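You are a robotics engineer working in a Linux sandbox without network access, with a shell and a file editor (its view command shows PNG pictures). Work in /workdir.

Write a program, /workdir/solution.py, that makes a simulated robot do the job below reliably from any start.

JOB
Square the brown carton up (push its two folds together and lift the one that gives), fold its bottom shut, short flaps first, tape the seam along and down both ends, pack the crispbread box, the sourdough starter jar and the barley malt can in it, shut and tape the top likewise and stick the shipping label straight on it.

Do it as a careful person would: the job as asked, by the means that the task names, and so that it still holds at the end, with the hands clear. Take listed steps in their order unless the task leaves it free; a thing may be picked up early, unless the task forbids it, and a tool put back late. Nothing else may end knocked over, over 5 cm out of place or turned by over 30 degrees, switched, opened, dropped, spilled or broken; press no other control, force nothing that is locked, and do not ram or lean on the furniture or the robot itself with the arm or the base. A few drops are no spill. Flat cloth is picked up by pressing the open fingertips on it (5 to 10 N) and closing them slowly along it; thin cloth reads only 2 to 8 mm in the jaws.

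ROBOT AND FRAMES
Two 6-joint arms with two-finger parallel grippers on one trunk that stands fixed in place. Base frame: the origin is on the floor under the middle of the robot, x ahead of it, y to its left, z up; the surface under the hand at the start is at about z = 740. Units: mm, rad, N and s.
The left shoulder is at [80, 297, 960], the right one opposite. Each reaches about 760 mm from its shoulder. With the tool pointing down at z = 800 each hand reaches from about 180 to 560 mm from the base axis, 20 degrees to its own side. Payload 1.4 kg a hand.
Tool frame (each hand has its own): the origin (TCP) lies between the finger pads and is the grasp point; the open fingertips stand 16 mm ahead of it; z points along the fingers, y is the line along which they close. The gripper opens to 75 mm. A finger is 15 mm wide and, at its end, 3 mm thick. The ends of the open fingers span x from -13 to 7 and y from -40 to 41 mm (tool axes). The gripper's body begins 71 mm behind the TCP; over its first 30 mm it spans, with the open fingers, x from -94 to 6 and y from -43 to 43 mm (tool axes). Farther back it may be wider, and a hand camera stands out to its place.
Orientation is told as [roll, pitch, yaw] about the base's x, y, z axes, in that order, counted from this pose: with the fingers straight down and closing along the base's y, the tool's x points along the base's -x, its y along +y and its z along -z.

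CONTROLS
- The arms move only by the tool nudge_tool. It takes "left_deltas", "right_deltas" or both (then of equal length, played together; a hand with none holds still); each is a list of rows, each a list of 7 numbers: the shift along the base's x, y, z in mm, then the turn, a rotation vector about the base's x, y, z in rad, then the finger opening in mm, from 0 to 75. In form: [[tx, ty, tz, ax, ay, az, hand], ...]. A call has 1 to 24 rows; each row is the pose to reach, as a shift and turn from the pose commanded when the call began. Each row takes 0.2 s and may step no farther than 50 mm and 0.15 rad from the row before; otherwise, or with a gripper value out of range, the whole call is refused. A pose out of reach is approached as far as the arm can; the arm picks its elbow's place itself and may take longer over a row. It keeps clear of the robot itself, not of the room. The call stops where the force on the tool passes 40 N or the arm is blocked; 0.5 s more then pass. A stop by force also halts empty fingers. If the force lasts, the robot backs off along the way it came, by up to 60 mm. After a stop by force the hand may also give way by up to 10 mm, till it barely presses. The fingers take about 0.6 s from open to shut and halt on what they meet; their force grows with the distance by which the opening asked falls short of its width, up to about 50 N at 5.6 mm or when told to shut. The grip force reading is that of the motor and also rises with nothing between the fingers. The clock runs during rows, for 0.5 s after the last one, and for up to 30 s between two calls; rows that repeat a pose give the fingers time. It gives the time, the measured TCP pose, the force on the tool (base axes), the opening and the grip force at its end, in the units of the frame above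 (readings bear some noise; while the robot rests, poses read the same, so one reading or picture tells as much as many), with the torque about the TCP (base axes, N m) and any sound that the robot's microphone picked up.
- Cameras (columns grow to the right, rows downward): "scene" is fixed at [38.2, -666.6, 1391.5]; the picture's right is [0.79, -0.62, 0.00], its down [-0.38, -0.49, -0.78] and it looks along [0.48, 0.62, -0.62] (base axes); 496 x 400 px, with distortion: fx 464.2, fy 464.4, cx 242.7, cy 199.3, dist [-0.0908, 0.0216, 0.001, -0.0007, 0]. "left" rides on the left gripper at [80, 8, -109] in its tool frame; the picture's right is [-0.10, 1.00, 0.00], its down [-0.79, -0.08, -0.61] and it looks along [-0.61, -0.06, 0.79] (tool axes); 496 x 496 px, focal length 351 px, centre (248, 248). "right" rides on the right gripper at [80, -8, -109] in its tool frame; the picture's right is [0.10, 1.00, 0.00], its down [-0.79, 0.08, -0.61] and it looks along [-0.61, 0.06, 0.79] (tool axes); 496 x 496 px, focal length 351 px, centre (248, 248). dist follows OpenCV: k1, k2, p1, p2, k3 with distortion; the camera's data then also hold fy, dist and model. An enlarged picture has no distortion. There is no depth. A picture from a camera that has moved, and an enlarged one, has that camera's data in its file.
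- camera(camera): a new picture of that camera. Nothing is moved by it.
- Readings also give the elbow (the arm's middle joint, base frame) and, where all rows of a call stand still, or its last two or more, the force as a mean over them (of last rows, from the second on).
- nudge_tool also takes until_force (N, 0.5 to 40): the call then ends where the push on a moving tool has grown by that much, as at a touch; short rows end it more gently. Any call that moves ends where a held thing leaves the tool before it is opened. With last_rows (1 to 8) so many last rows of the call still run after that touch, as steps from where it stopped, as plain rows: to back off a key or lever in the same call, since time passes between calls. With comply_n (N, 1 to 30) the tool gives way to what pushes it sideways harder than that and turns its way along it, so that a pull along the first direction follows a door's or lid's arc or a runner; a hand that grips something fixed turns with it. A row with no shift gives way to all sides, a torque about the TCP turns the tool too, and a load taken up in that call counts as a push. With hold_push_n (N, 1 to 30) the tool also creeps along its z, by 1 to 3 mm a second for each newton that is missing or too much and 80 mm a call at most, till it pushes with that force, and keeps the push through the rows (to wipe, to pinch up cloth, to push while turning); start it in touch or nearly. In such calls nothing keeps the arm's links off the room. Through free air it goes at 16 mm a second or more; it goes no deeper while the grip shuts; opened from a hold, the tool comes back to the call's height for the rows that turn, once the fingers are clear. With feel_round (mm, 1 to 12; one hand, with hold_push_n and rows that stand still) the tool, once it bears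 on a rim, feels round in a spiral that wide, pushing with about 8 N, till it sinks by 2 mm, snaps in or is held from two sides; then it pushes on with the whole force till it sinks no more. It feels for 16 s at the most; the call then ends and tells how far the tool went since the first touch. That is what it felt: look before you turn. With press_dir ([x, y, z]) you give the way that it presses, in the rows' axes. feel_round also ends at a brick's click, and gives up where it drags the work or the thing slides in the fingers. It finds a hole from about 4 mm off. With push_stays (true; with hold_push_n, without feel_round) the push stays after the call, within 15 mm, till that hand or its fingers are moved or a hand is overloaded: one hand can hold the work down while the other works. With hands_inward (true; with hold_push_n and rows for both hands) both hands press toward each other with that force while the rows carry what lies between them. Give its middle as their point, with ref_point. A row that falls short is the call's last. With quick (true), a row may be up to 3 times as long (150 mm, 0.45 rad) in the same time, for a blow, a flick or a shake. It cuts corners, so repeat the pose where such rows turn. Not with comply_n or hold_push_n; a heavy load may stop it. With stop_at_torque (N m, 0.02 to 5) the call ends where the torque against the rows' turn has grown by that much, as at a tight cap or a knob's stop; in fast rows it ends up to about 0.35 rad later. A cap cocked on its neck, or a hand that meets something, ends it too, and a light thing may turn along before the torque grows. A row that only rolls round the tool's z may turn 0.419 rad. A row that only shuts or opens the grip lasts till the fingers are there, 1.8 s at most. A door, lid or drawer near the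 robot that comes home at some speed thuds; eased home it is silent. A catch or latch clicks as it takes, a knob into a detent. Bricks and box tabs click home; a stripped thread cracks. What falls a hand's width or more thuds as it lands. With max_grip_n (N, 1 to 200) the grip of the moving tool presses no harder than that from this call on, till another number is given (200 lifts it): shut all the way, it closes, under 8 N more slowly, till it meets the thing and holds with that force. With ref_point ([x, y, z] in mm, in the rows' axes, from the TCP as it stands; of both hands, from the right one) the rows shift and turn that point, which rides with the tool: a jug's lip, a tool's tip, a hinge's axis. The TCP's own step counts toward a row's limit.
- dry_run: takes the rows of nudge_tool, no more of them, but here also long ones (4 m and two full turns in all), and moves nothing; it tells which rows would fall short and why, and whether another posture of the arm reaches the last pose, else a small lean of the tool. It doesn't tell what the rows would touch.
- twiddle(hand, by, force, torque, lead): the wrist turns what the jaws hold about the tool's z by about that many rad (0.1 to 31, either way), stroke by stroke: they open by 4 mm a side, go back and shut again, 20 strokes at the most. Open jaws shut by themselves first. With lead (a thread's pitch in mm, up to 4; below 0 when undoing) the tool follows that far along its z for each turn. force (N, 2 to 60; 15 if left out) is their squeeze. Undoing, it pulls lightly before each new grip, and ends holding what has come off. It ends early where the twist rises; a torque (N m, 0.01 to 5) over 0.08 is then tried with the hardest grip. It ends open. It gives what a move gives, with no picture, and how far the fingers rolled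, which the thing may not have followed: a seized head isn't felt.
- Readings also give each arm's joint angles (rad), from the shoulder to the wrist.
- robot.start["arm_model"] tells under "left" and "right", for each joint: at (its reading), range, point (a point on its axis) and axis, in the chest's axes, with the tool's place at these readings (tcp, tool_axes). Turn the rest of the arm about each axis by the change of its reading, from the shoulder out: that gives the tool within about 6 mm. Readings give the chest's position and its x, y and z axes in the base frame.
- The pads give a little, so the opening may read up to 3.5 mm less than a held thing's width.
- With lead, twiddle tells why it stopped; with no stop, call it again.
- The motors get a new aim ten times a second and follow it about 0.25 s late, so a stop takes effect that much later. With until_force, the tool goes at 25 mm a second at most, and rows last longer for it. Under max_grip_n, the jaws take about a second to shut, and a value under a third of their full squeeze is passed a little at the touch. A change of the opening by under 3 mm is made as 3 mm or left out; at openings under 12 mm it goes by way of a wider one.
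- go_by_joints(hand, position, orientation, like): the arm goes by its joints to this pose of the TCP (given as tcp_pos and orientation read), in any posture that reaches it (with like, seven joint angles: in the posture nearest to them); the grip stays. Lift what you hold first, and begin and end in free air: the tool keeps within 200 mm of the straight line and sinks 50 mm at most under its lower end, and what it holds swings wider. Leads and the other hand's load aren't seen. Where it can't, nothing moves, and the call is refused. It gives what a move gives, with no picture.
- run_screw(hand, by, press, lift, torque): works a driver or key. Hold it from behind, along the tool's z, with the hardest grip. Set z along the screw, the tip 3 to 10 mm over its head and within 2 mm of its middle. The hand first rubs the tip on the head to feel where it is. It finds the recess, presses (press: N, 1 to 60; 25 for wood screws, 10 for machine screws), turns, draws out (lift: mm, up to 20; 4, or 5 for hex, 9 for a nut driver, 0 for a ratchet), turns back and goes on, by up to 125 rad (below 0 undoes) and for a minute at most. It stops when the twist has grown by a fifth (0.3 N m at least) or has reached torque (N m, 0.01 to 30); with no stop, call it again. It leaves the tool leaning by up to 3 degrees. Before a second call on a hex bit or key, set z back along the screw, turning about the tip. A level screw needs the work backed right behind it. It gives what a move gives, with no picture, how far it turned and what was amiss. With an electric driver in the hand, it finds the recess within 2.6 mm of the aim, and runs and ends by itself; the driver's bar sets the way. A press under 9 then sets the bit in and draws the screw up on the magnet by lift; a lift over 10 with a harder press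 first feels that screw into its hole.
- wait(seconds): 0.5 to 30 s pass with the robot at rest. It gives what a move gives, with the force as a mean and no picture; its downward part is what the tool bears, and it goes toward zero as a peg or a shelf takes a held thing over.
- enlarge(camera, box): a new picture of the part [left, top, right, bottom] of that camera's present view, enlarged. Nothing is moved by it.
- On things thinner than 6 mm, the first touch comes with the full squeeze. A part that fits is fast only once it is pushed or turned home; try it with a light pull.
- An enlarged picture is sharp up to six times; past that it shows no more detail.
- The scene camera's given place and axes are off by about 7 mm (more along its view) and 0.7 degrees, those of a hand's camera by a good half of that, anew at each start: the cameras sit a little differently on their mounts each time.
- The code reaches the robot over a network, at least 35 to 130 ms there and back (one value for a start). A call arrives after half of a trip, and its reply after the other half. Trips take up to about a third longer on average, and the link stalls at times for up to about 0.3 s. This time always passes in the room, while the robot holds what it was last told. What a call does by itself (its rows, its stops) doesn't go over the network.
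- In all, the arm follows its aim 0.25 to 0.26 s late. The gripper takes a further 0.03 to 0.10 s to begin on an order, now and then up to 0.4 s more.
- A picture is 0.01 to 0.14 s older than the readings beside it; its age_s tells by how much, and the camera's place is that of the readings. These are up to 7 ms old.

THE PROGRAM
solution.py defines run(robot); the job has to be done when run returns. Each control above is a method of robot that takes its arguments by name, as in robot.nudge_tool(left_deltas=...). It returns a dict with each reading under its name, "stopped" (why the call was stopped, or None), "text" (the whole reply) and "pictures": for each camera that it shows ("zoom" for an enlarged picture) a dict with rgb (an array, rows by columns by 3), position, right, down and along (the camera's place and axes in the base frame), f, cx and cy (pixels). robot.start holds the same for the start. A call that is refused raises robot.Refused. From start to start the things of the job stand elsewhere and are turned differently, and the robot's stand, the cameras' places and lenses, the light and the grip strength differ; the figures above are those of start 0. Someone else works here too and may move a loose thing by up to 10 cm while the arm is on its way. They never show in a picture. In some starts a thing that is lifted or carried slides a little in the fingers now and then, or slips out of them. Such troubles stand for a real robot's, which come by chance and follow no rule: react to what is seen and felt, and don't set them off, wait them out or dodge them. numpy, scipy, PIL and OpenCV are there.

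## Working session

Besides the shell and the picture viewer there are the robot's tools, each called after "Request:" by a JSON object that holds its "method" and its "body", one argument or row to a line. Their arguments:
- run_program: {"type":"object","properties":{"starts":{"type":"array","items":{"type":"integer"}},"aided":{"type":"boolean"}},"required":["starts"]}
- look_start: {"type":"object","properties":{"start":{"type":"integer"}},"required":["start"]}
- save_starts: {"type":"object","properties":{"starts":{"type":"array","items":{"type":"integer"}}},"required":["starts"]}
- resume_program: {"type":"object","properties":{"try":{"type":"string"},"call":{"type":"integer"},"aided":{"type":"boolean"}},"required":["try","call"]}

Start 0 reads:
clock: 0.0
left_tcp_pos: [362.1, 252.9, 974.1]
left_orientation: [0.005, -0.014, -0.007]
left_wrist_force: [-0.8, -0.5, -1.8]
left_torque: [0.0, -0.02, 0.01]
left_finger_gap: 75.0
left_gripper_force: 0.0
left_joint angles: [0.14, 0.283, 0.0, 1.52, 1.323, 1.578, 0.133]
left_elbow: [153.0, 287.0, 1213.0]
right_tcp_pos: [318.1, -101.0, 975.8]
right_orientation: [0.017, -0.013, 0.018]
right_wrist_force: [-0.4, 0.3, 0.5]
right_torque: [0.04, -0.03, -0.01]
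right_finger_gap: 75.0
right_gripper_force: 0.1
right_joint angles: [0.579, 0.328, 0.0, 1.456, 1.337, 1.562, 0.562]
right_elbow: [148.0, -242.0, 1210.0]
chest position: [0.1, -0.1, 960.0]
chest axes: [[1.0, 0.0004, 0.0], [-0.0004, 1.0, 0.0], [0.0, 0.0, 1.0]]
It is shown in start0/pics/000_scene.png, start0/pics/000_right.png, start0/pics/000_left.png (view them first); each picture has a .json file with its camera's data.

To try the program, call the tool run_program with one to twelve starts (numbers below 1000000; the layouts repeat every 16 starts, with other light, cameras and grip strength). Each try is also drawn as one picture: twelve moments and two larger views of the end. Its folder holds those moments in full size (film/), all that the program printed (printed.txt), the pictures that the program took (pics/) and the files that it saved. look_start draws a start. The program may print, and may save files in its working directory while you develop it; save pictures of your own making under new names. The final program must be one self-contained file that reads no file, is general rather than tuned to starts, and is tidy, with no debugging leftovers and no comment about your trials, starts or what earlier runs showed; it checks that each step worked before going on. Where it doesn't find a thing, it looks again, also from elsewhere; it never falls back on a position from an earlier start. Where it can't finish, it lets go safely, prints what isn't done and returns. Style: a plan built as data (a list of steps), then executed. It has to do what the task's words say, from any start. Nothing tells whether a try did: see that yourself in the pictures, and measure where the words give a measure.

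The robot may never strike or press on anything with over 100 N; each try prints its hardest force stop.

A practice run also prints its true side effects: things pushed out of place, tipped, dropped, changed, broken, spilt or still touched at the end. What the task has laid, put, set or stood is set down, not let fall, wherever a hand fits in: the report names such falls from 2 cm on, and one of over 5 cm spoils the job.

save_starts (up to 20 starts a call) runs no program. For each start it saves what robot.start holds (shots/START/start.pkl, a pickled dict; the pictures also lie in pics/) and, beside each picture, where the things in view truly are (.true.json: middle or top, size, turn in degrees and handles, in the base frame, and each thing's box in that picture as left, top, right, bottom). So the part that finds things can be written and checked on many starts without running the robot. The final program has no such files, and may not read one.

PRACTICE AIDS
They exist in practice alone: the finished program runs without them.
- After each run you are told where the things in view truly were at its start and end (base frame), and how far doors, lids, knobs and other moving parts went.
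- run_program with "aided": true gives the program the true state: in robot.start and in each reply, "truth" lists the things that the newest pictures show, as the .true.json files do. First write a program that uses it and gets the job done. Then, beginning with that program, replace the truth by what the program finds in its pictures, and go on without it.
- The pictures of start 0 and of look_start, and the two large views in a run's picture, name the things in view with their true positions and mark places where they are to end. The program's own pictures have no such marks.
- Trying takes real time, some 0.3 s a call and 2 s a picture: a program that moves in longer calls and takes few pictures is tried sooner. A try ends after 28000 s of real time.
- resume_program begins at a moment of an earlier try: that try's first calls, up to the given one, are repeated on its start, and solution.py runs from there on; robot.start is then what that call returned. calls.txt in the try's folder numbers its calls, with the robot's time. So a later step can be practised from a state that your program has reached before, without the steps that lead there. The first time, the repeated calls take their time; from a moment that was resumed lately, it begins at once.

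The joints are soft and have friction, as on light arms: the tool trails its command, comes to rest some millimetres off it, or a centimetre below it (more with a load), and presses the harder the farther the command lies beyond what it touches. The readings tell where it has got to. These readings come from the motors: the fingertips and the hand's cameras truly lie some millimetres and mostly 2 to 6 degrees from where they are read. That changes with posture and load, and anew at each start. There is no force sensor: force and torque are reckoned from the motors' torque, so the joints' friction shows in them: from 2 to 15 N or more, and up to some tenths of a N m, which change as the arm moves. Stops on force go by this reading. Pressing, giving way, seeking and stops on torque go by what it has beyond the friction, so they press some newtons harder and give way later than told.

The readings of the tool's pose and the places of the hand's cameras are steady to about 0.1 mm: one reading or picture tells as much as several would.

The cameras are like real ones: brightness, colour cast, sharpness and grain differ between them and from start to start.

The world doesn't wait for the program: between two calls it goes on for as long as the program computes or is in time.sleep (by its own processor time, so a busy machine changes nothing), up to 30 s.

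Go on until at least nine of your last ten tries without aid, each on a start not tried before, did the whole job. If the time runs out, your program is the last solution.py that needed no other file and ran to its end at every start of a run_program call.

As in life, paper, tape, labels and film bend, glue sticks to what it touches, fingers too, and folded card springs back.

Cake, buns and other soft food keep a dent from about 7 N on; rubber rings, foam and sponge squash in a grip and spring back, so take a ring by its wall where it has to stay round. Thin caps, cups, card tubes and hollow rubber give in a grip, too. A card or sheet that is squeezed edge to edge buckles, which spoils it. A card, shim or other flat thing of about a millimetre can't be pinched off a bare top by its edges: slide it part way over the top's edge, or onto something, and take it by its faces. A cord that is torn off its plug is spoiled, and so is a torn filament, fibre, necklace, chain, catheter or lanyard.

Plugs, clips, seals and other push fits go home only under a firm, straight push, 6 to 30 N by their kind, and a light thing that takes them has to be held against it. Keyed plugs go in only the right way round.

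```bash
cd /workdir; ls -laR . | head -50; nproc; free -g; python3 -c "import numpy, scipy, cv2, PIL; print(numpy.__version__, scipy.__version__, cv2.__version__, PIL.__version__)"; for f in start0/pics/*.json; do echo $f; cat $f; echo; done
```

```text
.:
total 16
drwxr-xr-x  4 agent agent 4096 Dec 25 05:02 .
drwxr-xr-x 22 root  root  4096 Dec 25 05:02 ..
drwxr-xr-x  2 agent agent 4096 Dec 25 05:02 pics
drwxr-xr-x  3 agent agent 4096 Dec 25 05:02 start0

./pics:
total 8
drwxr-xr-x 2 agent agent 4096 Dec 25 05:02 .
drwxr-xr-x 4 agent agent 4096 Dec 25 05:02 ..

./start0:
total 12
drwxr-xr-x 3 agent agent 4096 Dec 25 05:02 .
drwxr-xr-x 4 agent agent 4096 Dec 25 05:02 ..
drwxr-xr-x 2 agent agent 4096 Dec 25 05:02 pics

./start0/pics:
total 908
drwxr-xr-x 2 agent agent   4096 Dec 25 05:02 .
drwxr-xr-x 3 agent agent   4096 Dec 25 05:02 ..
-rw-r--r-- 1 agent agent    193 Jan  1  1970 000_left.json
-rw-r--r-- 1 agent agent 286620 Jan  1  1970 000_left.png
-rw-r--r-- 1 agent agent    197 Jan  1  1970 000_right.json
-rw-r--r-- 1 agent agent 335394 Jan  1  1970 000_right.png
-rw-r--r-- 1 agent agent    274 Jan  1  1970 000_scene.json
-rw-r--r-- 1 agent agent 283973 Jan  1  1970 000_scene.png
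2
               total        used        free      shared  buff/cache   available
Mem:               3           0           3           0           0           3
Swap:              0           0           0
2.3.5 1.16.1 4.12.0 12.3.0
start0/pics/000_left.json
{"position": [279.7, 261.4, 1082.6], "right": [0.1029, 0.9947, 0.0054], "down": [0.7779, -0.0838, 0.6229], "along": [0.62, -0.06, -0.7824], "f": 351.1, "cx": 248.0, "cy": 248.0, "age_s": 0.045}
start0/pics/000_right.json
{"position": [236.0, -112.4, 1084.3], "right": [-0.1181, 0.9928, 0.0154], "down": [0.7782, 0.0828, 0.6225], "along": [0.6168, 0.0855, -0.7825], "f": 351.1, "cx": 248.0, "cy": 248.0, "age_s": 0.049}
start0/pics/000_scene.json
{"position": [38.2, -666.6, 1391.5], "right": [0.7877, -0.6161, 0.0], "down": [-0.3834, -0.4902, -0.7827], "along": [0.4822, 0.6166, -0.6223], "f": 464.2, "cx": 242.7, "cy": 199.3, "fy": 464.4, "dist": [-0.0908, 0.0216, 0.001, -0.0007, 0], "model": "radial", "age_s": 0.037}
```

View /workdir/start0/pics/000_scene.png

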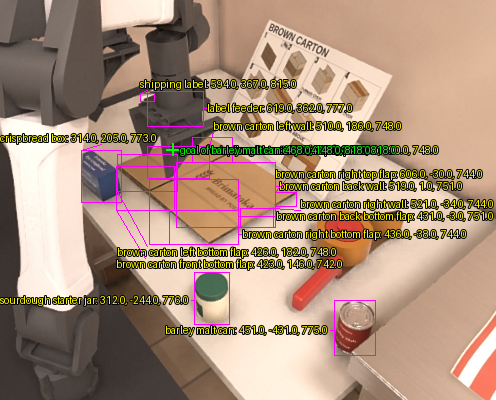

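View /workdir/start0/pics/000_right.png

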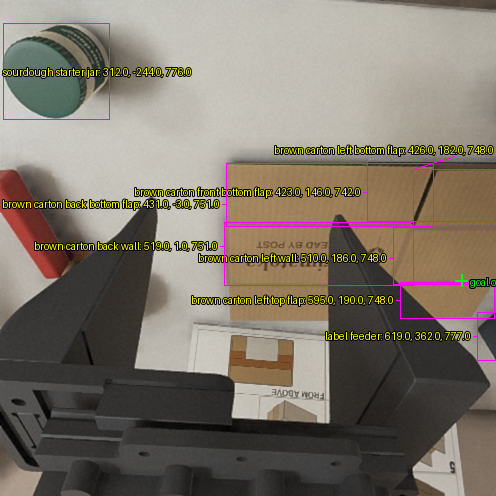

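View /workdir/start0/pics/000_left.png

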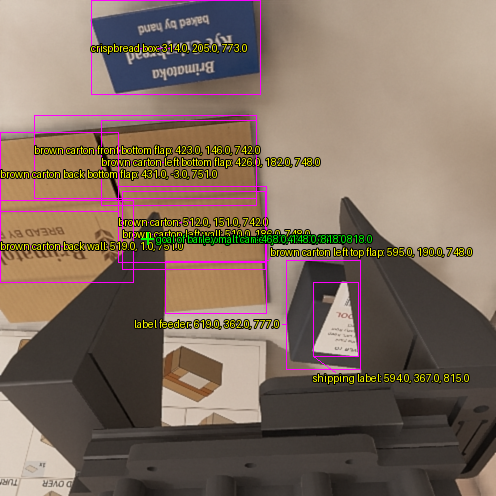

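Request:
{"method": "save_starts", "body": {
  "starts": [0,1,2,3,4,5,6,7,8,9,10,11,12,13,14,15]
}}

```text
shots/0: start.pkl, pics/000_scene.true.json, pics/000_right.true.json, pics/000_left.true.json
shots/1: start.pkl, pics/000_scene.true.json, pics/000_right.true.json, pics/000_left.true.json
shots/2: start.pkl, pics/000_scene.true.json, pics/000_right.true.json, pics/000_left.true.json
shots/3: start.pkl, pics/000_scene.true.json, pics/000_right.true.json, pics/000_left.true.json
shots/4: start.pkl, pics/000_scene.true.json, pics/000_right.true.json, pics/000_left.true.json
shots/5: start.pkl, pics/000_scene.true.json, pics/000_right.true.json, pics/000_left.true.json
shots/6: start.pkl, pics/000_scene.true.json, pics/000_right.true.json, pics/000_left.true.json
shots/7: start.pkl, pics/000_scene.true.json, pics/000_right.true.json, pics/000_left.true.json
shots/8: start.pkl, pics/000_scene.true.json, pics/000_right.true.json, pics/000_left.true.json
shots/9: start.pkl, pics/000_scene.true.json, pics/000_right.true.json, pics/000_left.true.json
shots/10: start.pkl, pics/000_scene.true.json, pics/000_right.true.json, pics/000_left.true.json
shots/11: start.pkl, pics/000_scene.true.json, pics/000_right.true.json, pics/000_left.true.json
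shots/12: start.pkl, pics/000_scene.true.json, pics/000_right.true.json, pics/000_left.true.json
shots/13: start.pkl, pics/000_scene.true.json, pics/000_right.true.json, pics/000_left.true.json
shots/14: start.pkl, pics/000_scene.true.json, pics/000_right.true.json, pics/000_left.true.json
shots/15: start.pkl, pics/000_scene.true.json, pics/000_right.true.json, pics/000_left.true.json
```

```bash
cd /workdir; ls -R shots/0; cat shots/0/pics/000_scene.true.json | python3 -m json.tool --compact | head -c 9000; echo; python3 -c "
import pickle
s=pickle.load(open('shots/0/start.pkl','rb'))
for k,v in s.items():
    if k=='pictures':
        for c,p in v.items(): print(c,{a:(b if a!='rgb' else b.shape) for a,b in p.items()})
    else: print(k,':',v)
"
```

```text
shots/0:
pics
start.pkl

shots/0/pics:
000_left.json
000_left.png
000_left.true.json
000_right.json
000_right.png
000_right.true.json
000_scene.json
000_scene.png
000_scene.true.json
{"time_s":0.0,"things":[{"name":"brown carton","centre":[512.0,151.0,742.0],"size":[220.0,101.0,4.0],"yaw":-87.0,"tilt":0,"foot_top_z":[740.0,743.0]},{"name":"crispbread box","centre":[314.0,205.0,773.0],"size":[110.0,48.0,66.0],"yaw":-85.0,"tilt":0,"foot_top_z":[740.0,806.0],"box":[81,150,121,202]},{"name":"brown carton inside","top":[468.0,148.0,818.0],"size":[208.0,138.0],"yaw":-87.0},{"name":"sourdough starter jar","centre":[312.0,-244.0,776.0],"size":[54.0,54.0,72.0],"yaw":-141.0,"tilt":0,"foot_top_z":[740.0,812.0],"box":[194,272,229,324]},{"name":"barley malt can","centre":[451.0,-431.0,775.0],"size":[52.0,52.0,70.0],"yaw":-88.0,"tilt":0,"foot_top_z":[740.0,810.0],"box":[334,300,375,355]},{"name":"shipping label","centre":[594.0,367.0,815.0],"size":[76.0,114.0,0.0],"yaw":-102.0,"tilt":0,"foot_top_z":[814.0,816.0],"box":[140,93,154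,101]},{"name":"brown carton left bottom flap","centre":[426.0,182.0,748.0],"handles":[[397.0,156.0,749.0]],"moves":"turns","axis":[0.05,-1.0,0.03],"pivot":[464.0,183.0,748.0],"now":0.0,"shut_open":[90.0,0.0],"box":[117,154,177,191]},{"name":"brown carton front bottom flap","centre":[423.0,146.0,742.0],"handles":[[392.0,180.0,742.0]],"moves":"turns","axis":[-0.05,1.0,0.0],"pivot":[462.0,148.0,742.0],"now":0.0,"shut_open":[90.0,0.0],"box":[116,166,174,210]},{"name":"brown carton right bottom flap","centre":[436.0,-38.0,744.0],"handles":[[405.0,-16.0,744.0]],"moves":"turns","axis":[-0.05,1.0,-0.03],"pivot":[474.0,-36.0,744.0],"now":-0.0,"shut_open":[90.0,0.0],"box":[169,210,238,244]},{"name":"brown carton back bottom flap","centre":[431.0,-3.0,751.0],"handles":[[403.0,-40.0,751.0]],"moves":"turns","axis":[0.05,-1.0,0.0],"pivot":[469.0,-2.0,751.0],"now":0.0,"shut_open":[90.0,0.0],"box":[149,179,238,244]},{"name":"brown carton left wall","centre":[510.0,186.0,748.0],"moves":"turns","axis":[-1.0,-0.05,0.0],"pivot":[514.0,111.0,749.0],"now":2.0,"shut_open":[90.0,0.0],"box":[147,146,209,178]},{"name":"brown carton right wall","centre":[521.0,-34.0,744.0],"moves":"turns","axis":[-1.0,-0.05,0.0],"pivot":[517.0,41.0,743.0],"now":2.0,"shut_open":[90.0,0.0],"box":[240,208,273,227]},{"name":"brown carton back wall","centre":[519.0,1.0,751.0],"moves":"turns","axis":[-1.0,-0.05,0.0],"pivot":[525.0,-109.0,749.0],"now":178.0,"shut_open":[90.0,0.0],"box":[176,162,275,227]},{"name":"brown carton left top flap","centre":[595.0,190.0,748.0],"handles":[[625.0,191.0,748.0]],"moves":"turns","axis":[-0.05,1.0,-0.03],"pivot":[557.0,188.0,748.0],"now":0.0,"shut_open":[90.0,0.0],"box":[192,137,232,162]},{"name":"label feeder","centre":[619.0,362.0,777.0],"size":[120.0,118.0,75.0],"yaw":-102.0,"tilt":0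,"foot_top_z":[740.0,815.0],"box":[147,91,203,126]},{"name":"brown carton right top flap","centre":[606.0,-30.0,744.0],"handles":[[636.0,-29.0,744.0]],"moves":"turns","axis":[0.05,-1.0,0.03],"pivot":[568.0,-32.0,744.0],"now":-0.0,"shut_open":[90.0,0.0],"box":[275,192,296,206]}]}

stopped : None
text : clock: 0.0
left_tcp_pos: [362.1, 252.9, 974.1]
left_orientation: [0.005, -0.014, -0.007]
left_wrist_force: [-0.8, -0.5, -1.8]
left_torque: [0.0, -0.02, 0.01]
left_finger_gap: 75.0
left_gripper_force: 0.0
left_joint angles: [0.14, 0.283, 0.0, 1.52, 1.323, 1.578, 0.133]
left_elbow: [153.0, 287.0, 1213.0]
right_tcp_pos: [318.1, -101.0, 975.8]
right_orientation: [0.017, -0.013, 0.018]
right_wrist_force: [-0.4, 0.3, 0.5]
right_torque: [0.04, -0.03, -0.01]
right_finger_gap: 75.0
right_gripper_force: 0.1
right_joint angles: [0.579, 0.328, 0.0, 1.456, 1.337, 1.562, 0.562]
right_elbow: [148.0, -242.0, 1210.0]
chest position: [0.1, -0.1, 960.0]
chest axes: [[1.0, 0.0004, 0.0], [-0.0004, 1.0, 0.0], [0.0, 0.0, 1.0]]
clock : 0.0
left_tcp_pos : [362.1, 252.9, 974.1]
left_orientation : [0.005, -0.014, -0.007]
left_wrist_force : [-0.8, -0.5, -1.8]
left_torque : [0.0, -0.02, 0.01]
left_finger_gap : 75.0
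left_gripper_force : 0.0
left_joint angles : [0.14, 0.283, 0.0, 1.52, 1.323, 1.578, 0.133]
left_elbow : [153.0, 287.0, 1213.0]
right_tcp_pos : [318.1, -101.0, 975.8]
right_orientation : [0.017, -0.013, 0.018]
right_wrist_force : [-0.4, 0.3, 0.5]
right_torque : [0.04, -0.03, -0.01]
right_finger_gap : 75.0
right_gripper_force : 0.1
right_joint angles : [0.579, 0.328, 0.0, 1.456, 1.337, 1.562, 0.562]
right_elbow : [148.0, -242.0, 1210.0]
chest position : [0.1, -0.1, 960.0]
chest axes : [[1.0, 0.0004, 0.0], [-0.0004, 1.0, 0.0], [0.0, 0.0, 1.0]]
scene {'position': array([  38.2, -666.6, 1391.5]), 'right': array([ 0.7877, -0.6161,  0.    ]), 'down': array([-0.3834, -0.4902, -0.7827]), 'along': array([ 0.4822,  0.6166, -0.6223]), 'f': 464.2, 'cx': 242.7, 'cy': 199.3, 'fy': 464.4, 'dist': array([-0.0908,  0.0216,  0.001 , -0.0007,  0.    ]), 'model': 'radial', 'age_s': 0.037, 'rgb': (400, 496, 3)}
right {'position': array([ 236. , -112.4, 1084.3]), 'right': array([-0.1181,  0.9928,  0.0154]), 'down': array([0.7782, 0.0828, 0.6225]), 'along': array([ 0.6168,  0.0855, -0.7825]), 'f': 351.1, 'cx': 248.0, 'cy': 248.0, 'age_s': 0.049, 'rgb': (496, 496, 3)}
left {'position': array([ 279.7,  261.4, 1082.6]), 'right': array([0.1029, 0.9947, 0.0054]), 'down': array([ 0.7779, -0.0838,  0.6229]), 'along': array([ 0.62  , -0.06  , -0.7824]), 'f': 351.1, 'cx': 248.0, 'cy': 248.0, 'age_s': 0.045, 'rgb': (496, 496, 3)}
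arm_model : {'left': {'at': [0.1398, 0.28362, 0.0, 1.52071, 1.32348, 1.57813, 0.13177], 'range': [[-2.58309, 3.01942], [-1.53589, 2.05949], [0.0, 0.0], [0.03491, 3.05433], [-1.53589, 1.53589], [0.03491, 3.10669], [-2.05949, 2.05949]], 'point': [[60.0, 300.0, -40.9], [79.8, 297.2, 0.0], [79.8, 297.2, 0.0], [153.0, 286.9, 253.5], [402.7, 251.7, 255.1], [442.9, 246.1, 181.7], [404.3, 251.8, 145.8]], 'axis': [[0.0, 0.0, -1.0], [0.1394, 0.9902, 0.0], [0.0, 0.0, 0.0], [0.1394, 0.9902, 0.0], [0.1394, 0.9902, 0.0], [0.9901, -0.1394, 0.0138], [-0.0147, -0.0054, 0.9999]], 'slides': [False, False, False, False, False, False, False], 'tcp': [362.2, 252.9, 14.2], 'tool_axes': [[-0.9999, 0.008, -0.0147], [0.0079, 1.0, 0.0055], [0.0147, 0.0054, -0.9999]]}, 'right': {'at': [0.57997, 0.32795, 0.0, 1.45613, 1.33745, 1.56207, 0.56235], 'range': [[-2.58309, 3.01942], [-1.53589, 2.05949], [0.0, 0.0], [0.03491, 3.05433], [-1.53589, 1.53589], [0.03491, 3.10669], [-2.05949, 2.05949]], 'point': [[60.0, -300.0, -40.9], [76.7, -289.0, 0.0], [76.7, -289.0, 0.0], [147.8, -242.4, 249.9], [358.7, -104.2, 256.7], [393.0, -81.8, 183.5], [360.4, -102.8, 147.4]], 'axis': [[0.0, 0.0, 1.0], [-0.5481, 0.8364, 0.0], [0.0, 0.0, 0.0], [-0.5481, 0.8364, 0.0], [-0.5481, 0.8364, 0.0], [-0.8363, -0.548, -0.0201], [0.0121, 0.0182, -0.9998]], 'slides': [False, False, False, False, False, False, False], 'tcp': [318.0, -101.2, 15.9], 'tool_axes': [[-0.9998, -0.0177, -0.0124], [-0.0179, 0.9997, 0.018], [0.0121, 0.0182, -0.9998]]}}
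```

```bash
cd /workdir; mkdir -p tmp; python3 -c "
from PIL import Image
W=Image.new('RGB',(496*4,400*4))
for i in range(16):
    W.paste(Image.open(f'shots/{i}/pics/000_scene.png'),(496*(i%4),400*(i//4)))
W.save('tmp/all_scene.png')
Image.open('shots/0/pics/000_scene.png').resize((1488,1200),Image.LANCZOS).save('tmp/s0.png')
"
python3 -c "
import json
for i in range(16):
    d={}
    for c in ['scene','left','right']:
        for t in json.load(open(f'shots/{i}/pics/000_{c}.true.json'))['things']: d[t['name']]=t
    print(i)
    for n,t in d.items():
        if 'flap' in n or 'wall' in n: continue
        print('   ',n,t.get('centre',t.get('top')),t.get('size'),t.get('yaw'))
"
```

```text
0
    brown carton [512.0, 151.0, 742.0] [220.0, 101.0, 4.0] -87.0
    crispbread box [314.0, 205.0, 773.0] [110.0, 48.0, 66.0] -85.0
    brown carton inside [468.0, 148.0, 818.0] [208.0, 138.0] -87.0
    sourdough starter jar [312.0, -244.0, 776.0] [54.0, 54.0, 72.0] -141.0
    barley malt can [451.0, -431.0, 775.0] [52.0, 52.0, 70.0] -88.0
    shipping label [594.0, 367.0, 815.0] [76.0, 114.0, 0.0] -102.0
    label feeder [619.0, 362.0, 777.0] [120.0, 118.0, 75.0] -102.0
1
    brown carton [461.0, 143.0, 742.0] [220.0, 101.0, 4.0] -115.0
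    crispbread box [357.0, 364.0, 773.0] [110.0, 48.0, 66.0] -40.0
    brown carton inside [420.0, 162.0, 818.0] [208.0, 138.0] -115.0
    sourdough starter jar [366.0, -210.0, 776.0] [54.0, 54.0, 72.0] 36.0
    barley malt can [324.0, -418.0, 775.0] [52.0, 52.0, 70.0] -119.0
    shipping label [573.0, 384.0, 815.0] [76.0, 114.0, 0.0] -74.0
2
    brown carton [482.0, 56.0, 742.0] [220.0, 101.0, 4.0] -100.0
    crispbread box [320.0, 155.0, 773.0] [110.0, 48.0, 66.0] -69.0
    brown carton inside [438.0, 64.0, 818.0] [208.0, 138.0] -100.0
    sourdough starter jar [389.0, -239.0, 776.0] [54.0, 54.0, 72.0] 128.0
    barley malt can [314.0, -437.0, 775.0] [52.0, 52.0, 70.0] -77.0
    shipping label [560.0, 319.0, 815.0] [76.0, 114.0, 0.0] -61.0
    label feeder [582.0, 332.0, 777.0] [120.0, 118.0, 75.0] -61.0
3
    brown carton [447.0, 54.0, 742.0] [220.0, 101.0, 4.0] -78.0
    crispbread box [525.0, 353.0, 773.0] [110.0, 48.0, 66.0] 63.0
    brown carton inside [404.0, 44.0, 818.0] [208.0, 138.0] -78.0
    sourdough starter jar [387.0, -283.0, 776.0] [54.0, 54.0, 72.0] -125.0
    barley malt can [420.0, -404.0, 775.0] [52.0, 52.0, 70.0] -34.0
    shipping label [682.0, 290.0, 815.0] [76.0, 114.0, 0.0] -84.0
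4
    crispbread box [374.0, 374.0, 773.0] [110.0, 48.0, 66.0] -178.0
    brown carton inside [400.0, 75.0, 818.0] [208.0, 138.0] -90.0
    sourdough starter jar [333.0, -216.0, 776.0] [54.0, 54.0, 72.0] -179.0
    barley malt can [304.0, -420.0, 775.0] [52.0, 52.0, 70.0] 76.0
    shipping label [520.0, 345.0, 815.0] [76.0, 114.0, 0.0] -90.0
    label feeder [546.0, 345.0, 777.0] [120.0, 118.0, 75.0] -90.0
    bakery door lever [139.0, 586.0, 1021.0] None None
5
    brown carton [413.0, 90.0, 742.0] [220.0, 101.0, 4.0] -86.0
    crispbread box [372.0, 318.0, 773.0] [110.0, 48.0, 66.0] 81.0
    brown carton inside [368.0, 87.0, 818.0] [208.0, 138.0] -86.0
    sourdough starter jar [368.0, -205.0, 776.0] [54.0, 54.0, 72.0] 147.0
    barley malt can [381.0, -303.0, 775.0] [52.0, 52.0, 70.0] 63.0
    shipping label [495.0, 415.0, 815.0] [76.0, 114.0, 0.0] -67.0
6
    brown carton [466.0, -57.0, 742.0] [220.0, 101.0, 4.0] -73.0
    crispbread box [521.0, 134.0, 773.0] [110.0, 48.0, 66.0] 13.0
    brown carton inside [423.0, -70.0, 818.0] [208.0, 138.0] -73.0
    sourdough starter jar [394.0, -393.0, 776.0] [54.0, 54.0, 72.0] -170.0
    barley malt can [493.0, -347.0, 775.0] [52.0, 52.0, 70.0] -90.0
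    shipping label [527.0, 293.0, 815.0] [76.0, 114.0, 0.0] -90.0
7
    brown carton [449.0, 7.0, 742.0] [220.0, 101.0, 4.0] -75.0
    crispbread box [383.0, 222.0, 773.0] [110.0, 48.0, 66.0] -56.0
    brown carton inside [406.0, -4.0, 818.0] [208.0, 138.0] -75.0
    sourdough starter jar [379.0, -444.0, 776.0] [54.0, 54.0, 72.0] -20.0
    barley malt can [421.0, -314.0, 775.0] [52.0, 52.0, 70.0] 77.0
    shipping label [620.0, 209.0, 815.0] [76.0, 114.0, 0.0] -93.0
8
    brown carton [409.0, 92.0, 742.0] [220.0, 101.0, 4.0] -50.0
    crispbread box [342.0, 338.0, 773.0] [110.0, 48.0, 66.0] -52.0
    brown carton inside [375.0, 63.0, 818.0] [208.0, 138.0] -50.0
    sourdough starter jar [450.0, -228.0, 776.0] [54.0, 54.0, 72.0] -179.0
    barley malt can [320.0, -235.0, 775.0] [52.0, 52.0, 70.0] -104.0
    shipping label [503.0, 473.0, 815.0] [76.0, 114.0, 0.0] -58.0
    label feeder [525.0, 487.0, 777.0] [120.0, 118.0, 75.0] -58.0
9
    crispbread box [437.0, 249.0, 773.0] [110.0, 48.0, 66.0] 18.0
    brown carton inside [450.0, 75.0, 818.0] [208.0, 138.0] -90.0
    sourdough starter jar [375.0, -225.0, 776.0] [54.0, 54.0, 72.0] 55.0
    barley malt can [377.0, -396.0, 775.0] [52.0, 52.0, 70.0] -156.0
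    shipping label [570.0, 345.0, 815.0] [76.0, 114.0, 0.0] -90.0
    label feeder [596.0, 345.0, 777.0] [120.0, 118.0, 75.0] -90.0
10
    brown carton [497.0, 164.0, 742.0] [220.0, 101.0, 4.0] 6.0
    crispbread box [433.0, 345.0, 773.0] [110.0, 48.0, 66.0] 110.0
    brown carton inside [501.0, 119.0, 818.0] [208.0, 138.0] 6.0
    sourdough starter jar [494.0, -192.0, 776.0] [54.0, 54.0, 72.0] 125.0
    barley malt can [506.0, -285.0, 775.0] [52.0, 52.0, 70.0] -123.0
    shipping label [620.0, 385.0, 815.0] [76.0, 114.0, 0.0] -89.0
11
    brown carton [469.0, 126.0, 742.0] [220.0, 101.0, 4.0] -26.0
    crispbread box [379.0, 398.0, 773.0] [110.0, 48.0, 66.0] -132.0
    brown carton inside [449.0, 86.0, 818.0] [208.0, 138.0] -26.0
    sourdough starter jar [426.0, -380.0, 776.0] [54.0, 54.0, 72.0] -8.0
    barley malt can [475.0, -271.0, 775.0] [52.0, 52.0, 70.0] -49.0
    shipping label [526.0, 392.0, 815.0] [76.0, 114.0, 0.0] -113.0
    bakery door lever [188.0, 636.0, 1021.0] None None
    bakery door [-100.0, 636.0, 999.0] None None
    label feeder [550.0, 382.0, 777.0] [120.0, 118.0, 75.0] -113.0
12
    crispbread box [448.0, 308.0, 773.0] [110.0, 48.0, 66.0] -41.0
    brown carton inside [501.0, 40.0, 818.0] [208.0, 138.0] -156.0
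    sourdough starter jar [349.0, -284.0, 776.0] [54.0, 54.0, 72.0] -136.0
    barley malt can [321.0, -429.0, 775.0] [52.0, 52.0, 70.0] 161.0
    shipping label [580.0, 315.0, 815.0] [76.0, 114.0, 0.0] -95.0
13
    brown carton [389.0, 123.0, 742.0] [220.0, 101.0, 4.0] -76.0
    crispbread box [329.0, 316.0, 773.0] [110.0, 48.0, 66.0] 159.0
    brown carton inside [345.0, 113.0, 818.0] [208.0, 138.0] -76.0
    sourdough starter jar [301.0, -286.0, 776.0] [54.0, 54.0, 72.0] -79.0
    barley malt can [341.0, -203.0, 775.0] [52.0, 52.0, 70.0] -29.0
    shipping label [489.0, 364.0, 815.0] [76.0, 114.0, 0.0] -119.0
    label feeder [511.0, 352.0, 777.0] [120.0, 118.0, 75.0] -119.0
14
    brown carton [458.0, -85.0, 742.0] [220.0, 101.0, 4.0] -20.0
    crispbread box [396.0, 181.0, 773.0] [110.0, 48.0, 66.0] -168.0
    brown carton inside [443.0, -127.0, 818.0] [208.0, 138.0] -20.0
    sourdough starter jar [423.0, -490.0, 776.0] [54.0, 54.0, 72.0] -91.0
    barley malt can [426.0, -266.0, 775.0] [52.0, 52.0, 70.0] 50.0
    shipping label [610.0, 327.0, 815.0] [76.0, 114.0, 0.0] -98.0
    red tape gun [675.0, -354.0, 769.0] [307.0, 125.0, 58.0] 4.0
15
    brown carton [481.0, 179.0, 742.0] [220.0, 101.0, 4.0] -83.0
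    crispbread box [445.0, 465.0, 773.0] [110.0, 48.0, 66.0] 142.0
    brown carton inside [437.0, 174.0, 818.0] [208.0, 138.0] -83.0
    sourdough starter jar [436.0, -206.0, 776.0] [54.0, 54.0, 72.0] -59.0
    barley malt can [430.0, -399.0, 775.0] [52.0, 52.0, 70.0] -1.0
    shipping label [552.0, 446.0, 815.0] [76.0, 114.0, 0.0] -100.0
    bakery door lever [238.0, 636.0, 1021.0] None None
    label feeder [577.0, 442.0, 777.0] [120.0, 118.0, 75.0] -100.0
```

View /workdir/tmp/all_scene.png

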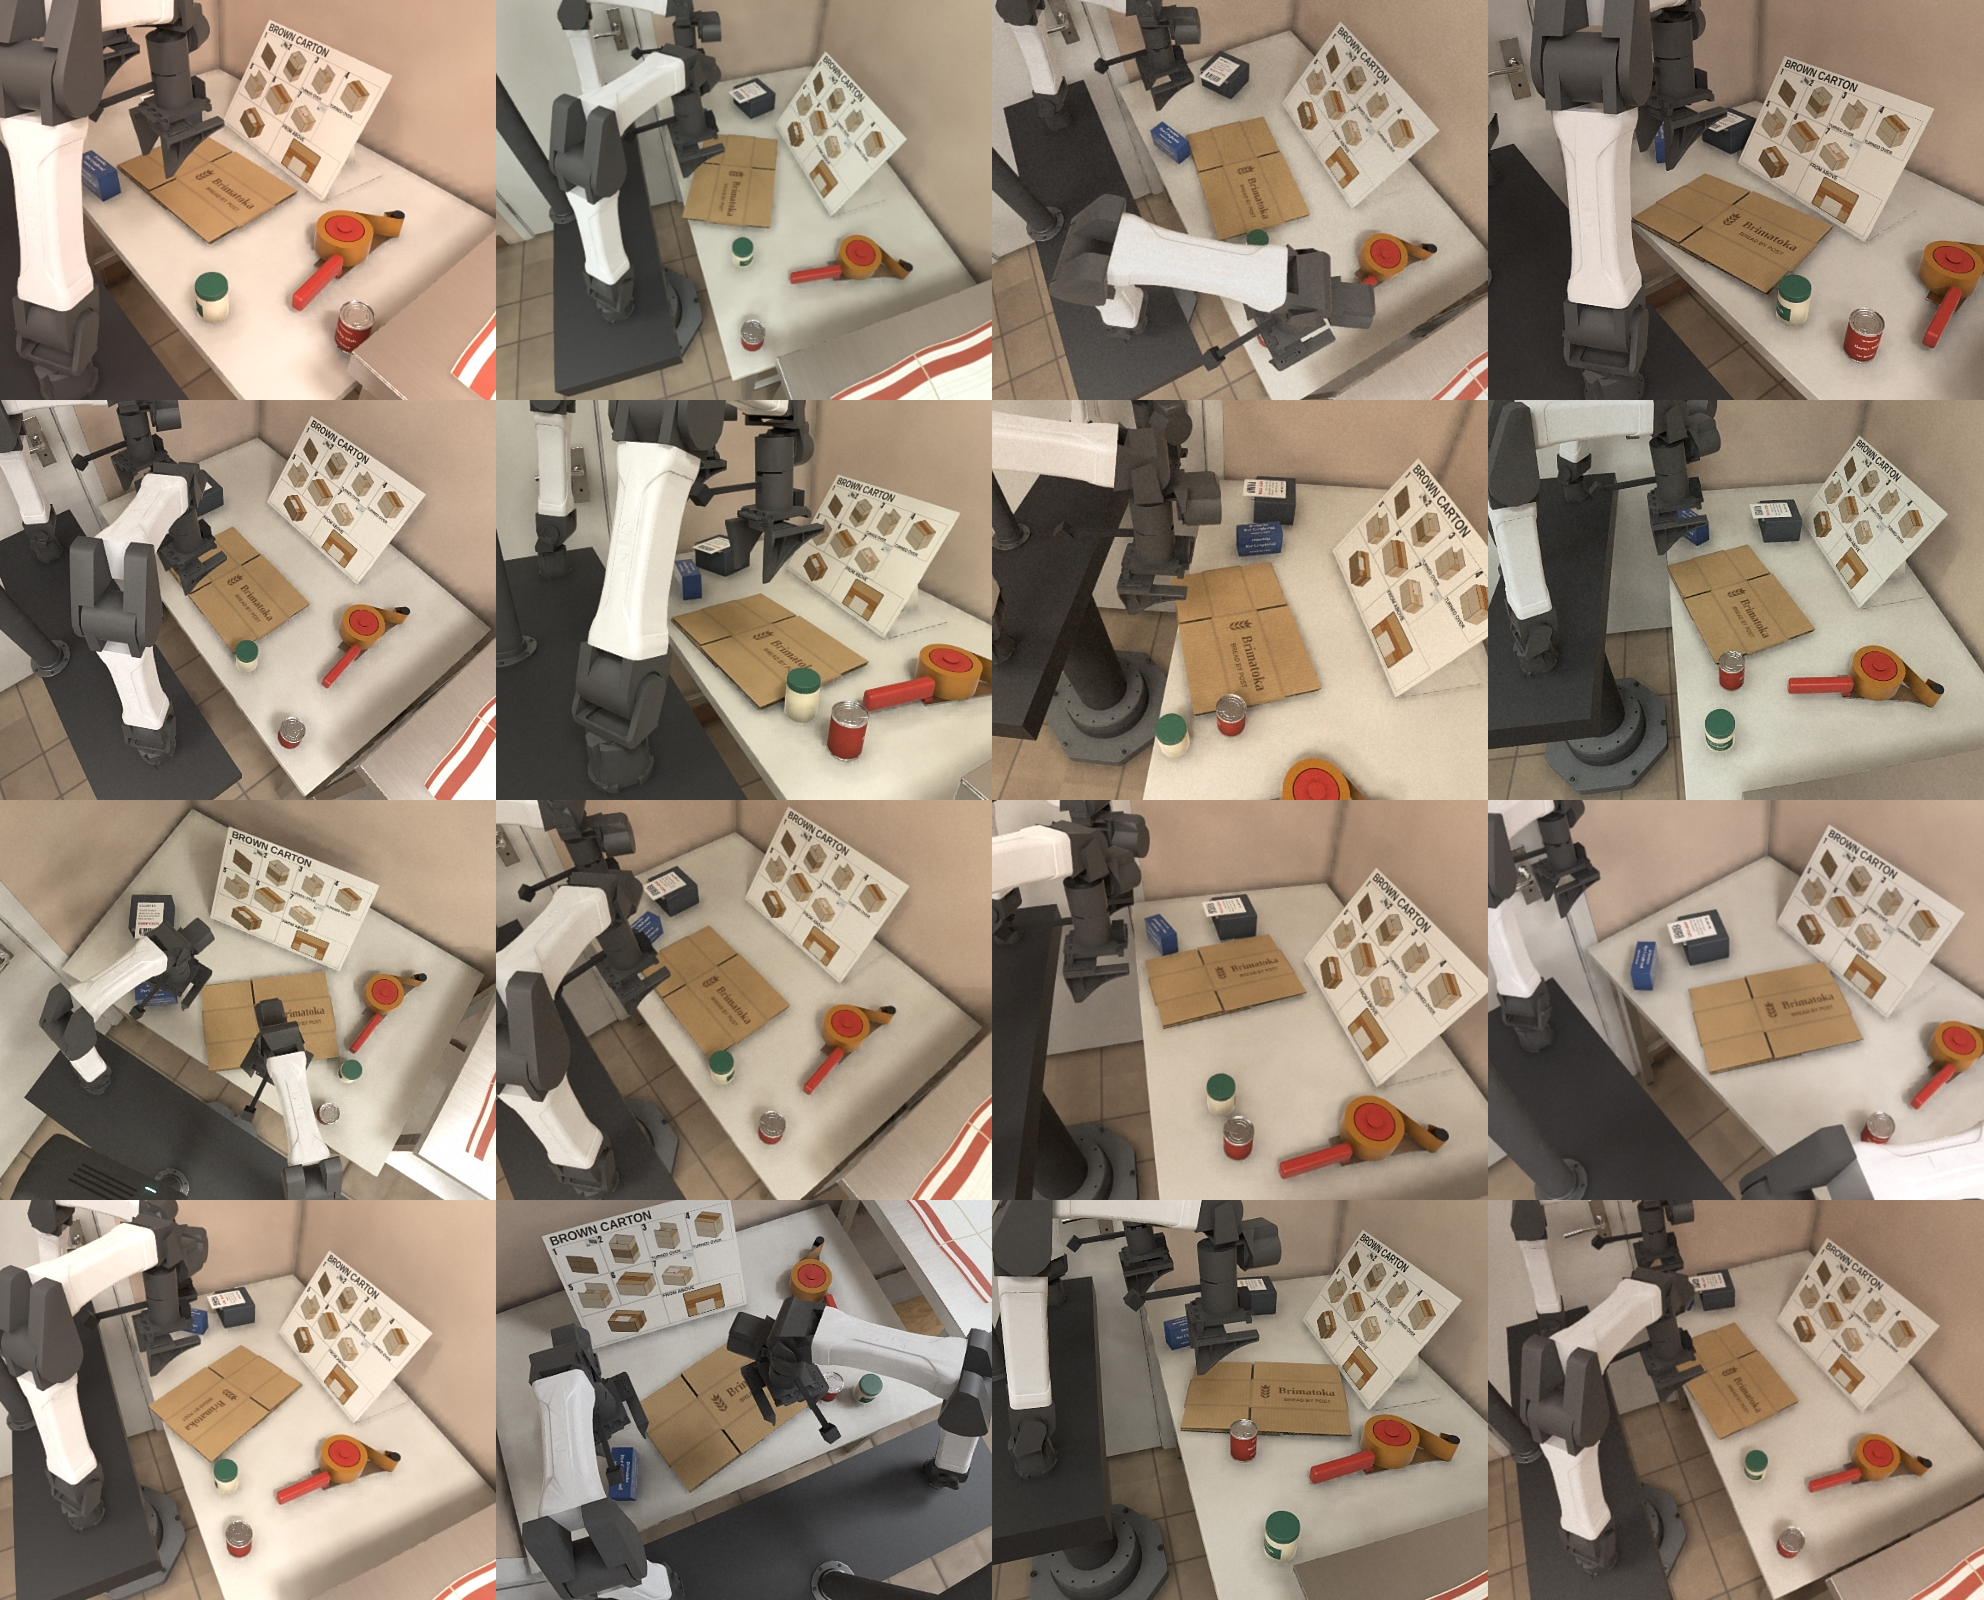

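View /workdir/tmp/s0.png

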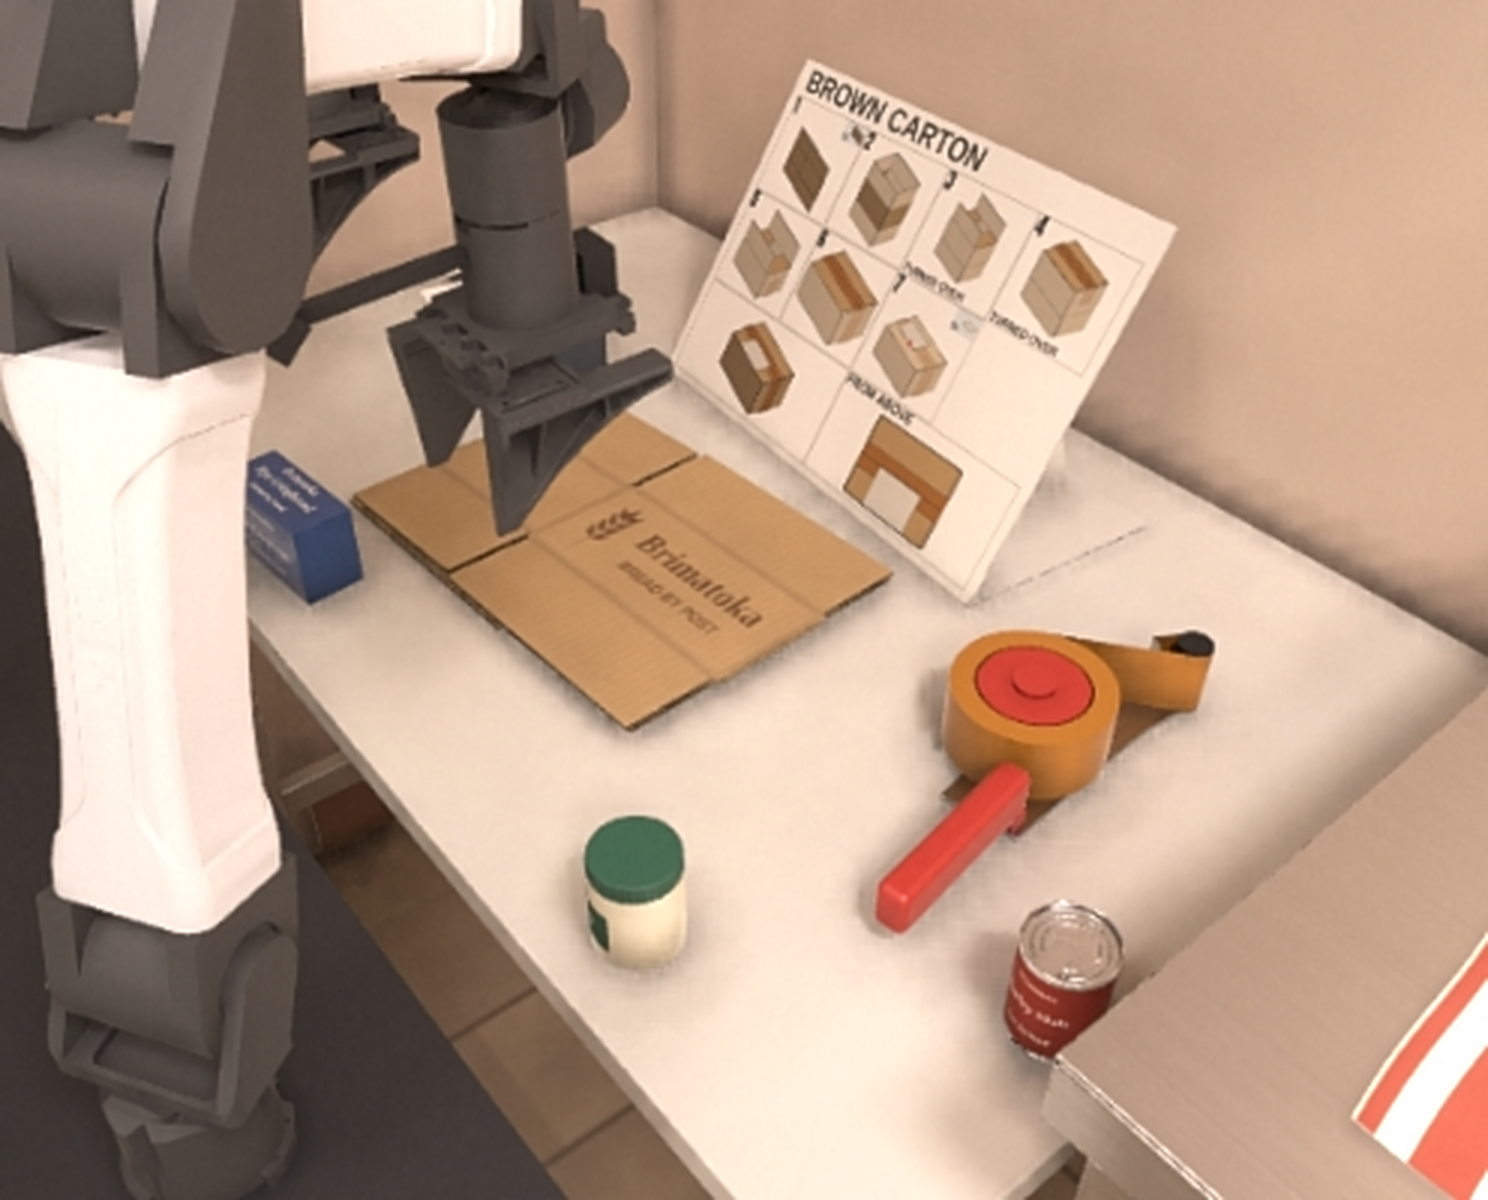

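```bash
cd /workdir; cat > solution.py <<'EOF'
import os, numpy as np
def run(robot):
    print(os.getcwd(), os.listdir('.'))
    print([m for m in dir(robot) if not m.startswith('_')])
    r = robot.enlarge(camera='scene', box=[20,10,260,140])
    print(r['text']); print({k:v for k,v in r['pictures']['zoom'].items() if k!='rgb'}, r['pictures']['zoom']['rgb'].shape)
    for b in ([40,20,140,100],[130,10,240,90],[50,70,150,140],[140,70,250,140],[260,30,360,140]):
        robot.enlarge(camera='scene', box=b)
    r = robot.nudge_tool(right_deltas=[[0,-30*i,0,0,0,0,75] for i in range(1,8)])
    print(r['text']); print(r.keys(), r['pictures'].keys())
    print(r.get('truth'))
    r = robot.dry_run(right_deltas=[[300,0,0,0,0,0,75],[600,0,0,0,0,0,75]])
    print(r)
EOF
```

```text
(no output)
```

Request:
{"method": "run_program", "body": {
  "starts": [13],
  "aided": true
}}

```text
start 13: the program ran to its end; ended at 2 s after 8 calls; force stops 0; side effects: none; picture: runs/002_start13/film.png
truly, at the start (base frame, mm): brown carton middle [389.0, 123.0, 742.0], turned -76.0 degrees; crispbread box middle [329.0, 316.0, 773.0], turned 159.0 degrees; brown carton inside top [345.0, 113.0, 818.0], turned -76.0 degrees; sourdough starter jar middle [301.0, -286.0, 776.0], turned -79.0 degrees; barley malt can middle [341.0, -203.0, 775.0], turned -29.0 degrees; shipping label middle [489.0, 364.0, 815.0], turned -119.0 degrees; brown carton back bottom flap middle [339.0, -44.0, 751.0], turned to 0.0 degrees (shut 90.0, open 0.0); brown carton left wall middle [380.0, 157.0, 748.0], turned to 2.0 degrees (shut 90.0, open 0.0); brown carton left bottom flap middle [298.0, 137.0, 748.0], turned to 0.0 degrees (shut 90.0, open 0.0); brown carton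 back wall middle [425.0, -22.0, 751.0], turned to 178.0 degrees (shut 90.0, open 0.0); brown carton front bottom flap middle [303.0, 102.0, 742.0], turned to 0.0 degrees (shut 90.0, open 0.0); brown carton left top flap middle [463.0, 178.0, 748.0], turned to 0.0 degrees (shut 90.0, open 0.0); label feeder middle [511.0, 352.0, 777.0], turned -119.0 degrees; brown carton front top flap middle [475.0, 145.0, 742.0], turned to 0.0 degrees (shut 90.0, open 0.0); brown carton back top flap middle [511.0, 0.0, 751.0], turned to 0.0 degrees (shut 90.0, open 0.0)
truly, at the end (base frame, mm): brown carton middle [389.0, 123.0, 742.0], turned -76.0 degrees; crispbread box middle [329.0, 316.0, 773.0], turned 159.0 degrees; brown carton inside top [345.0, 113.0, 818.0], turned -76.0 degrees; sourdough starter jar middle [301.0, -286.0, 776.0], turned -79.0 degrees; barley malt can middle [341.0, -203.0, 775.0], turned -29.0 degrees; shipping label middle [489.0, 364.0, 815.0], turned -119.0 degrees; brown carton left wall middle [380.0, 157.0, 748.0], turned to 2.0 degrees (shut 90.0, open 0.0); brown carton left bottom flap middle [298.0, 137.0, 748.0], turned to 0.0 degrees (shut 90.0, open 0.0); brown carton left top flap middle [463.0, 178.0, 748.0], turned to 0.0 degrees (shut 90.0, open 0.0); label feeder middle [511.0, 352.0, 777.0], turned -119.0 degrees; brown carton front bottom flap middle [303.0, 102.0, 742.0], turned to 0.0 degrees (shut 90.0, open 0.0); brown carton right bottom flap middle [351.0, -77.0, 744.0], turned to -0.0 degrees (shut 90.0, open 0.0); brown carton front top flap middle [475.0, 145.0, 742.0], turned to 0.0 degrees (shut 90.0, open 0.0); brown carton back bottom flap middle [339.0, -44.0, 751.0], turned to 0.0 degrees (shut 90.0, open 0.0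); brown carton right wall middle [434.0, -56.0, 744.0], turned to 2.0 degrees (shut 90.0, open 0.0); brown carton back wall middle [425.0, -22.0, 751.0], turned to 178.0 degrees (shut 90.0, open 0.0)
truly, parts that move: brown carton back bottom flap turns from 90 (shut) to 0 (open) degrees: 0 at the start, 0 to 0 on the way, 0 at the end; brown carton left wall turns from 90 (shut) to 0 (open) degrees: 2 at the start, 2 to 2 on the way, 2 at the end; brown carton left bottom flap turns from 90 (shut) to 0 (open) degrees: 0 at the start, 0 to 0 on the way, 0 at the end; brown carton back wall turns from 90 (shut) to 0 (open) degrees: 178 at the start, 178 to 178 on the way, 178 at the end; brown carton front bottom flap turns from 90 (shut) to 0 (open) degrees: 0 at the start, 0 to 0 on the way, 0 at the end; brown carton left top flap turns from 90 (shut) to 0 (open) degrees: 0 at the start, 0 to 0 on the way, 0 at the end; brown carton front top flap turns from 90 (shut) to 0 (open) degrees: 0 at the start, 0 to 0 on the way, 0 at the end; brown carton back top flap turns from 90 (shut) to 0 (open) degrees: 0 at the start, 0 to 0 on the way, 0 at the end
starter jar', 'centre': [301.0, -286.0, 776.0], 'size': [54.0, 54.0, 72.0], 'yaw': -79.0, 'tilt': 0, 'foot_top_z': [740.0, 812.0]}, {'name': 'barley malt can', 'centre': [341.0, -203.0, 775.0], 'size': [52.0, 52.0, 70.0], 'yaw': -29.0, 'tilt': 0, 'foot_top_z': [740.0, 810.0]}, {'name': 'shipping label', 'centre': [489.0, 364.0, 815.0], 'size': [76.0, 114.0, 0.0], 'yaw': -119.0, 'tilt': 0, 'foot_top_z': [814.0, 816.0]}, {'name': 'brown carton left wall', 'centre': [380.0, 157.0, 748.0], 'moves': 'turns', 'axis': [-0.97, -0.24, 0.0], 'pivot': [398.0, 85.0, 749.0], 'now': 2.0, 'shut_open': [90.0, 0.0]}, {'name': 'brown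 carton left bottom flap', 'centre': [298.0, 137.0, 748.0], 'handles': [[275.0, 106.0, 749.0]], 'moves': 'turns', 'axis': [0.24, -0.97, 0.03], 'pivot': [335.0, 146.0, 748.0], 'now': 0.0, 'shut_open': [90.0, 0.0]}, {'name': 'brown carton left top flap', 'centre': [463.0, 178.0, 748.0], 'handles': [[491.0, 185.0, 748.0]], 'moves': 'turns', 'axis': [-0.24, 0.97, -0.03], 'pivot': [425.0, 169.0, 748.0], 'now': 0.0, 'shut_open': [90.0, 0.0]}, {'name': 'label feeder', 'centre': [511.0, 352.0, 777.0], 'size': [120.0, 118.0, 75.0], 'yaw': -119.0, 'tilt': 0, 'foot_top_z': [740.0, 815.0]}, {'name': 'brown carton front bottom flap', 'centre': [303.0, 102.0, 742.0], 'handles': [[265.0, 129.0, 742.0]], 'moves': 'turns', 'axis': [-0.24, 0.97, 0.0], 'pivot': [340.0, 111.0, 742.0], 'now': 0.0, 'shut_open': [90.0, 0.0]}, {'name': 'brown carton front top flap', 'centre': [475.0, 145.0, 742.0], 'handles': [[504.0, 152.0, 742.0]], 'moves': 'turns', 'axis': [0.24, -0.97, 0.0], 'pivot': [438.0, 136.0, 742.0], 'now': 0.0, 'shut_open': [90.0, 0.0]}, {'name': 'brown carton back bottom flap', 'centre': [339.0, -44.0, 751.0], 'handles': [[319.0, -85.0, 751.0]], 'moves': 'turns', 'axis': [0.24, -0.97, 0.0], 'pivot': [376.0, -34.0, 751.0], 'now': 0.0, 'shut_open': [90.0, 0.0]}, {'name': 'brown carton back wall', 'centre': [425.0, -22.0, 751.0], 'moves': 'turns', 'axis': [-0.97, -0.24, 0.0], 'pivot': [452.0, -129.0, 749.0], 'now': 178.0, 'shut_open': [90.0, 0.0]}, {'name': 'brown carton back top flap', 'centre': [511.0, 0.0, 751.0], 'handles': [[540.0, 7.0, 751.0]], 'moves': 'turns', 'axis': [-0.24, 0.97, 0.0], 'pivot': [474.0, -10.0, 751.0], 'now': 0.0, 'shut_open': [90.0, 0.0]}, {'name': 'red tape gun', 'centre': [597.0, -300.0, 769.0], 'size': [307.0, 125.0, 58.0], 'yaw': -8.0, 'tilt': 0, 'foot_top_z':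 [740.0, 798.0], 'handles': [[502.0, -305.0, 769.0]]}], 'pictures': {}}
```

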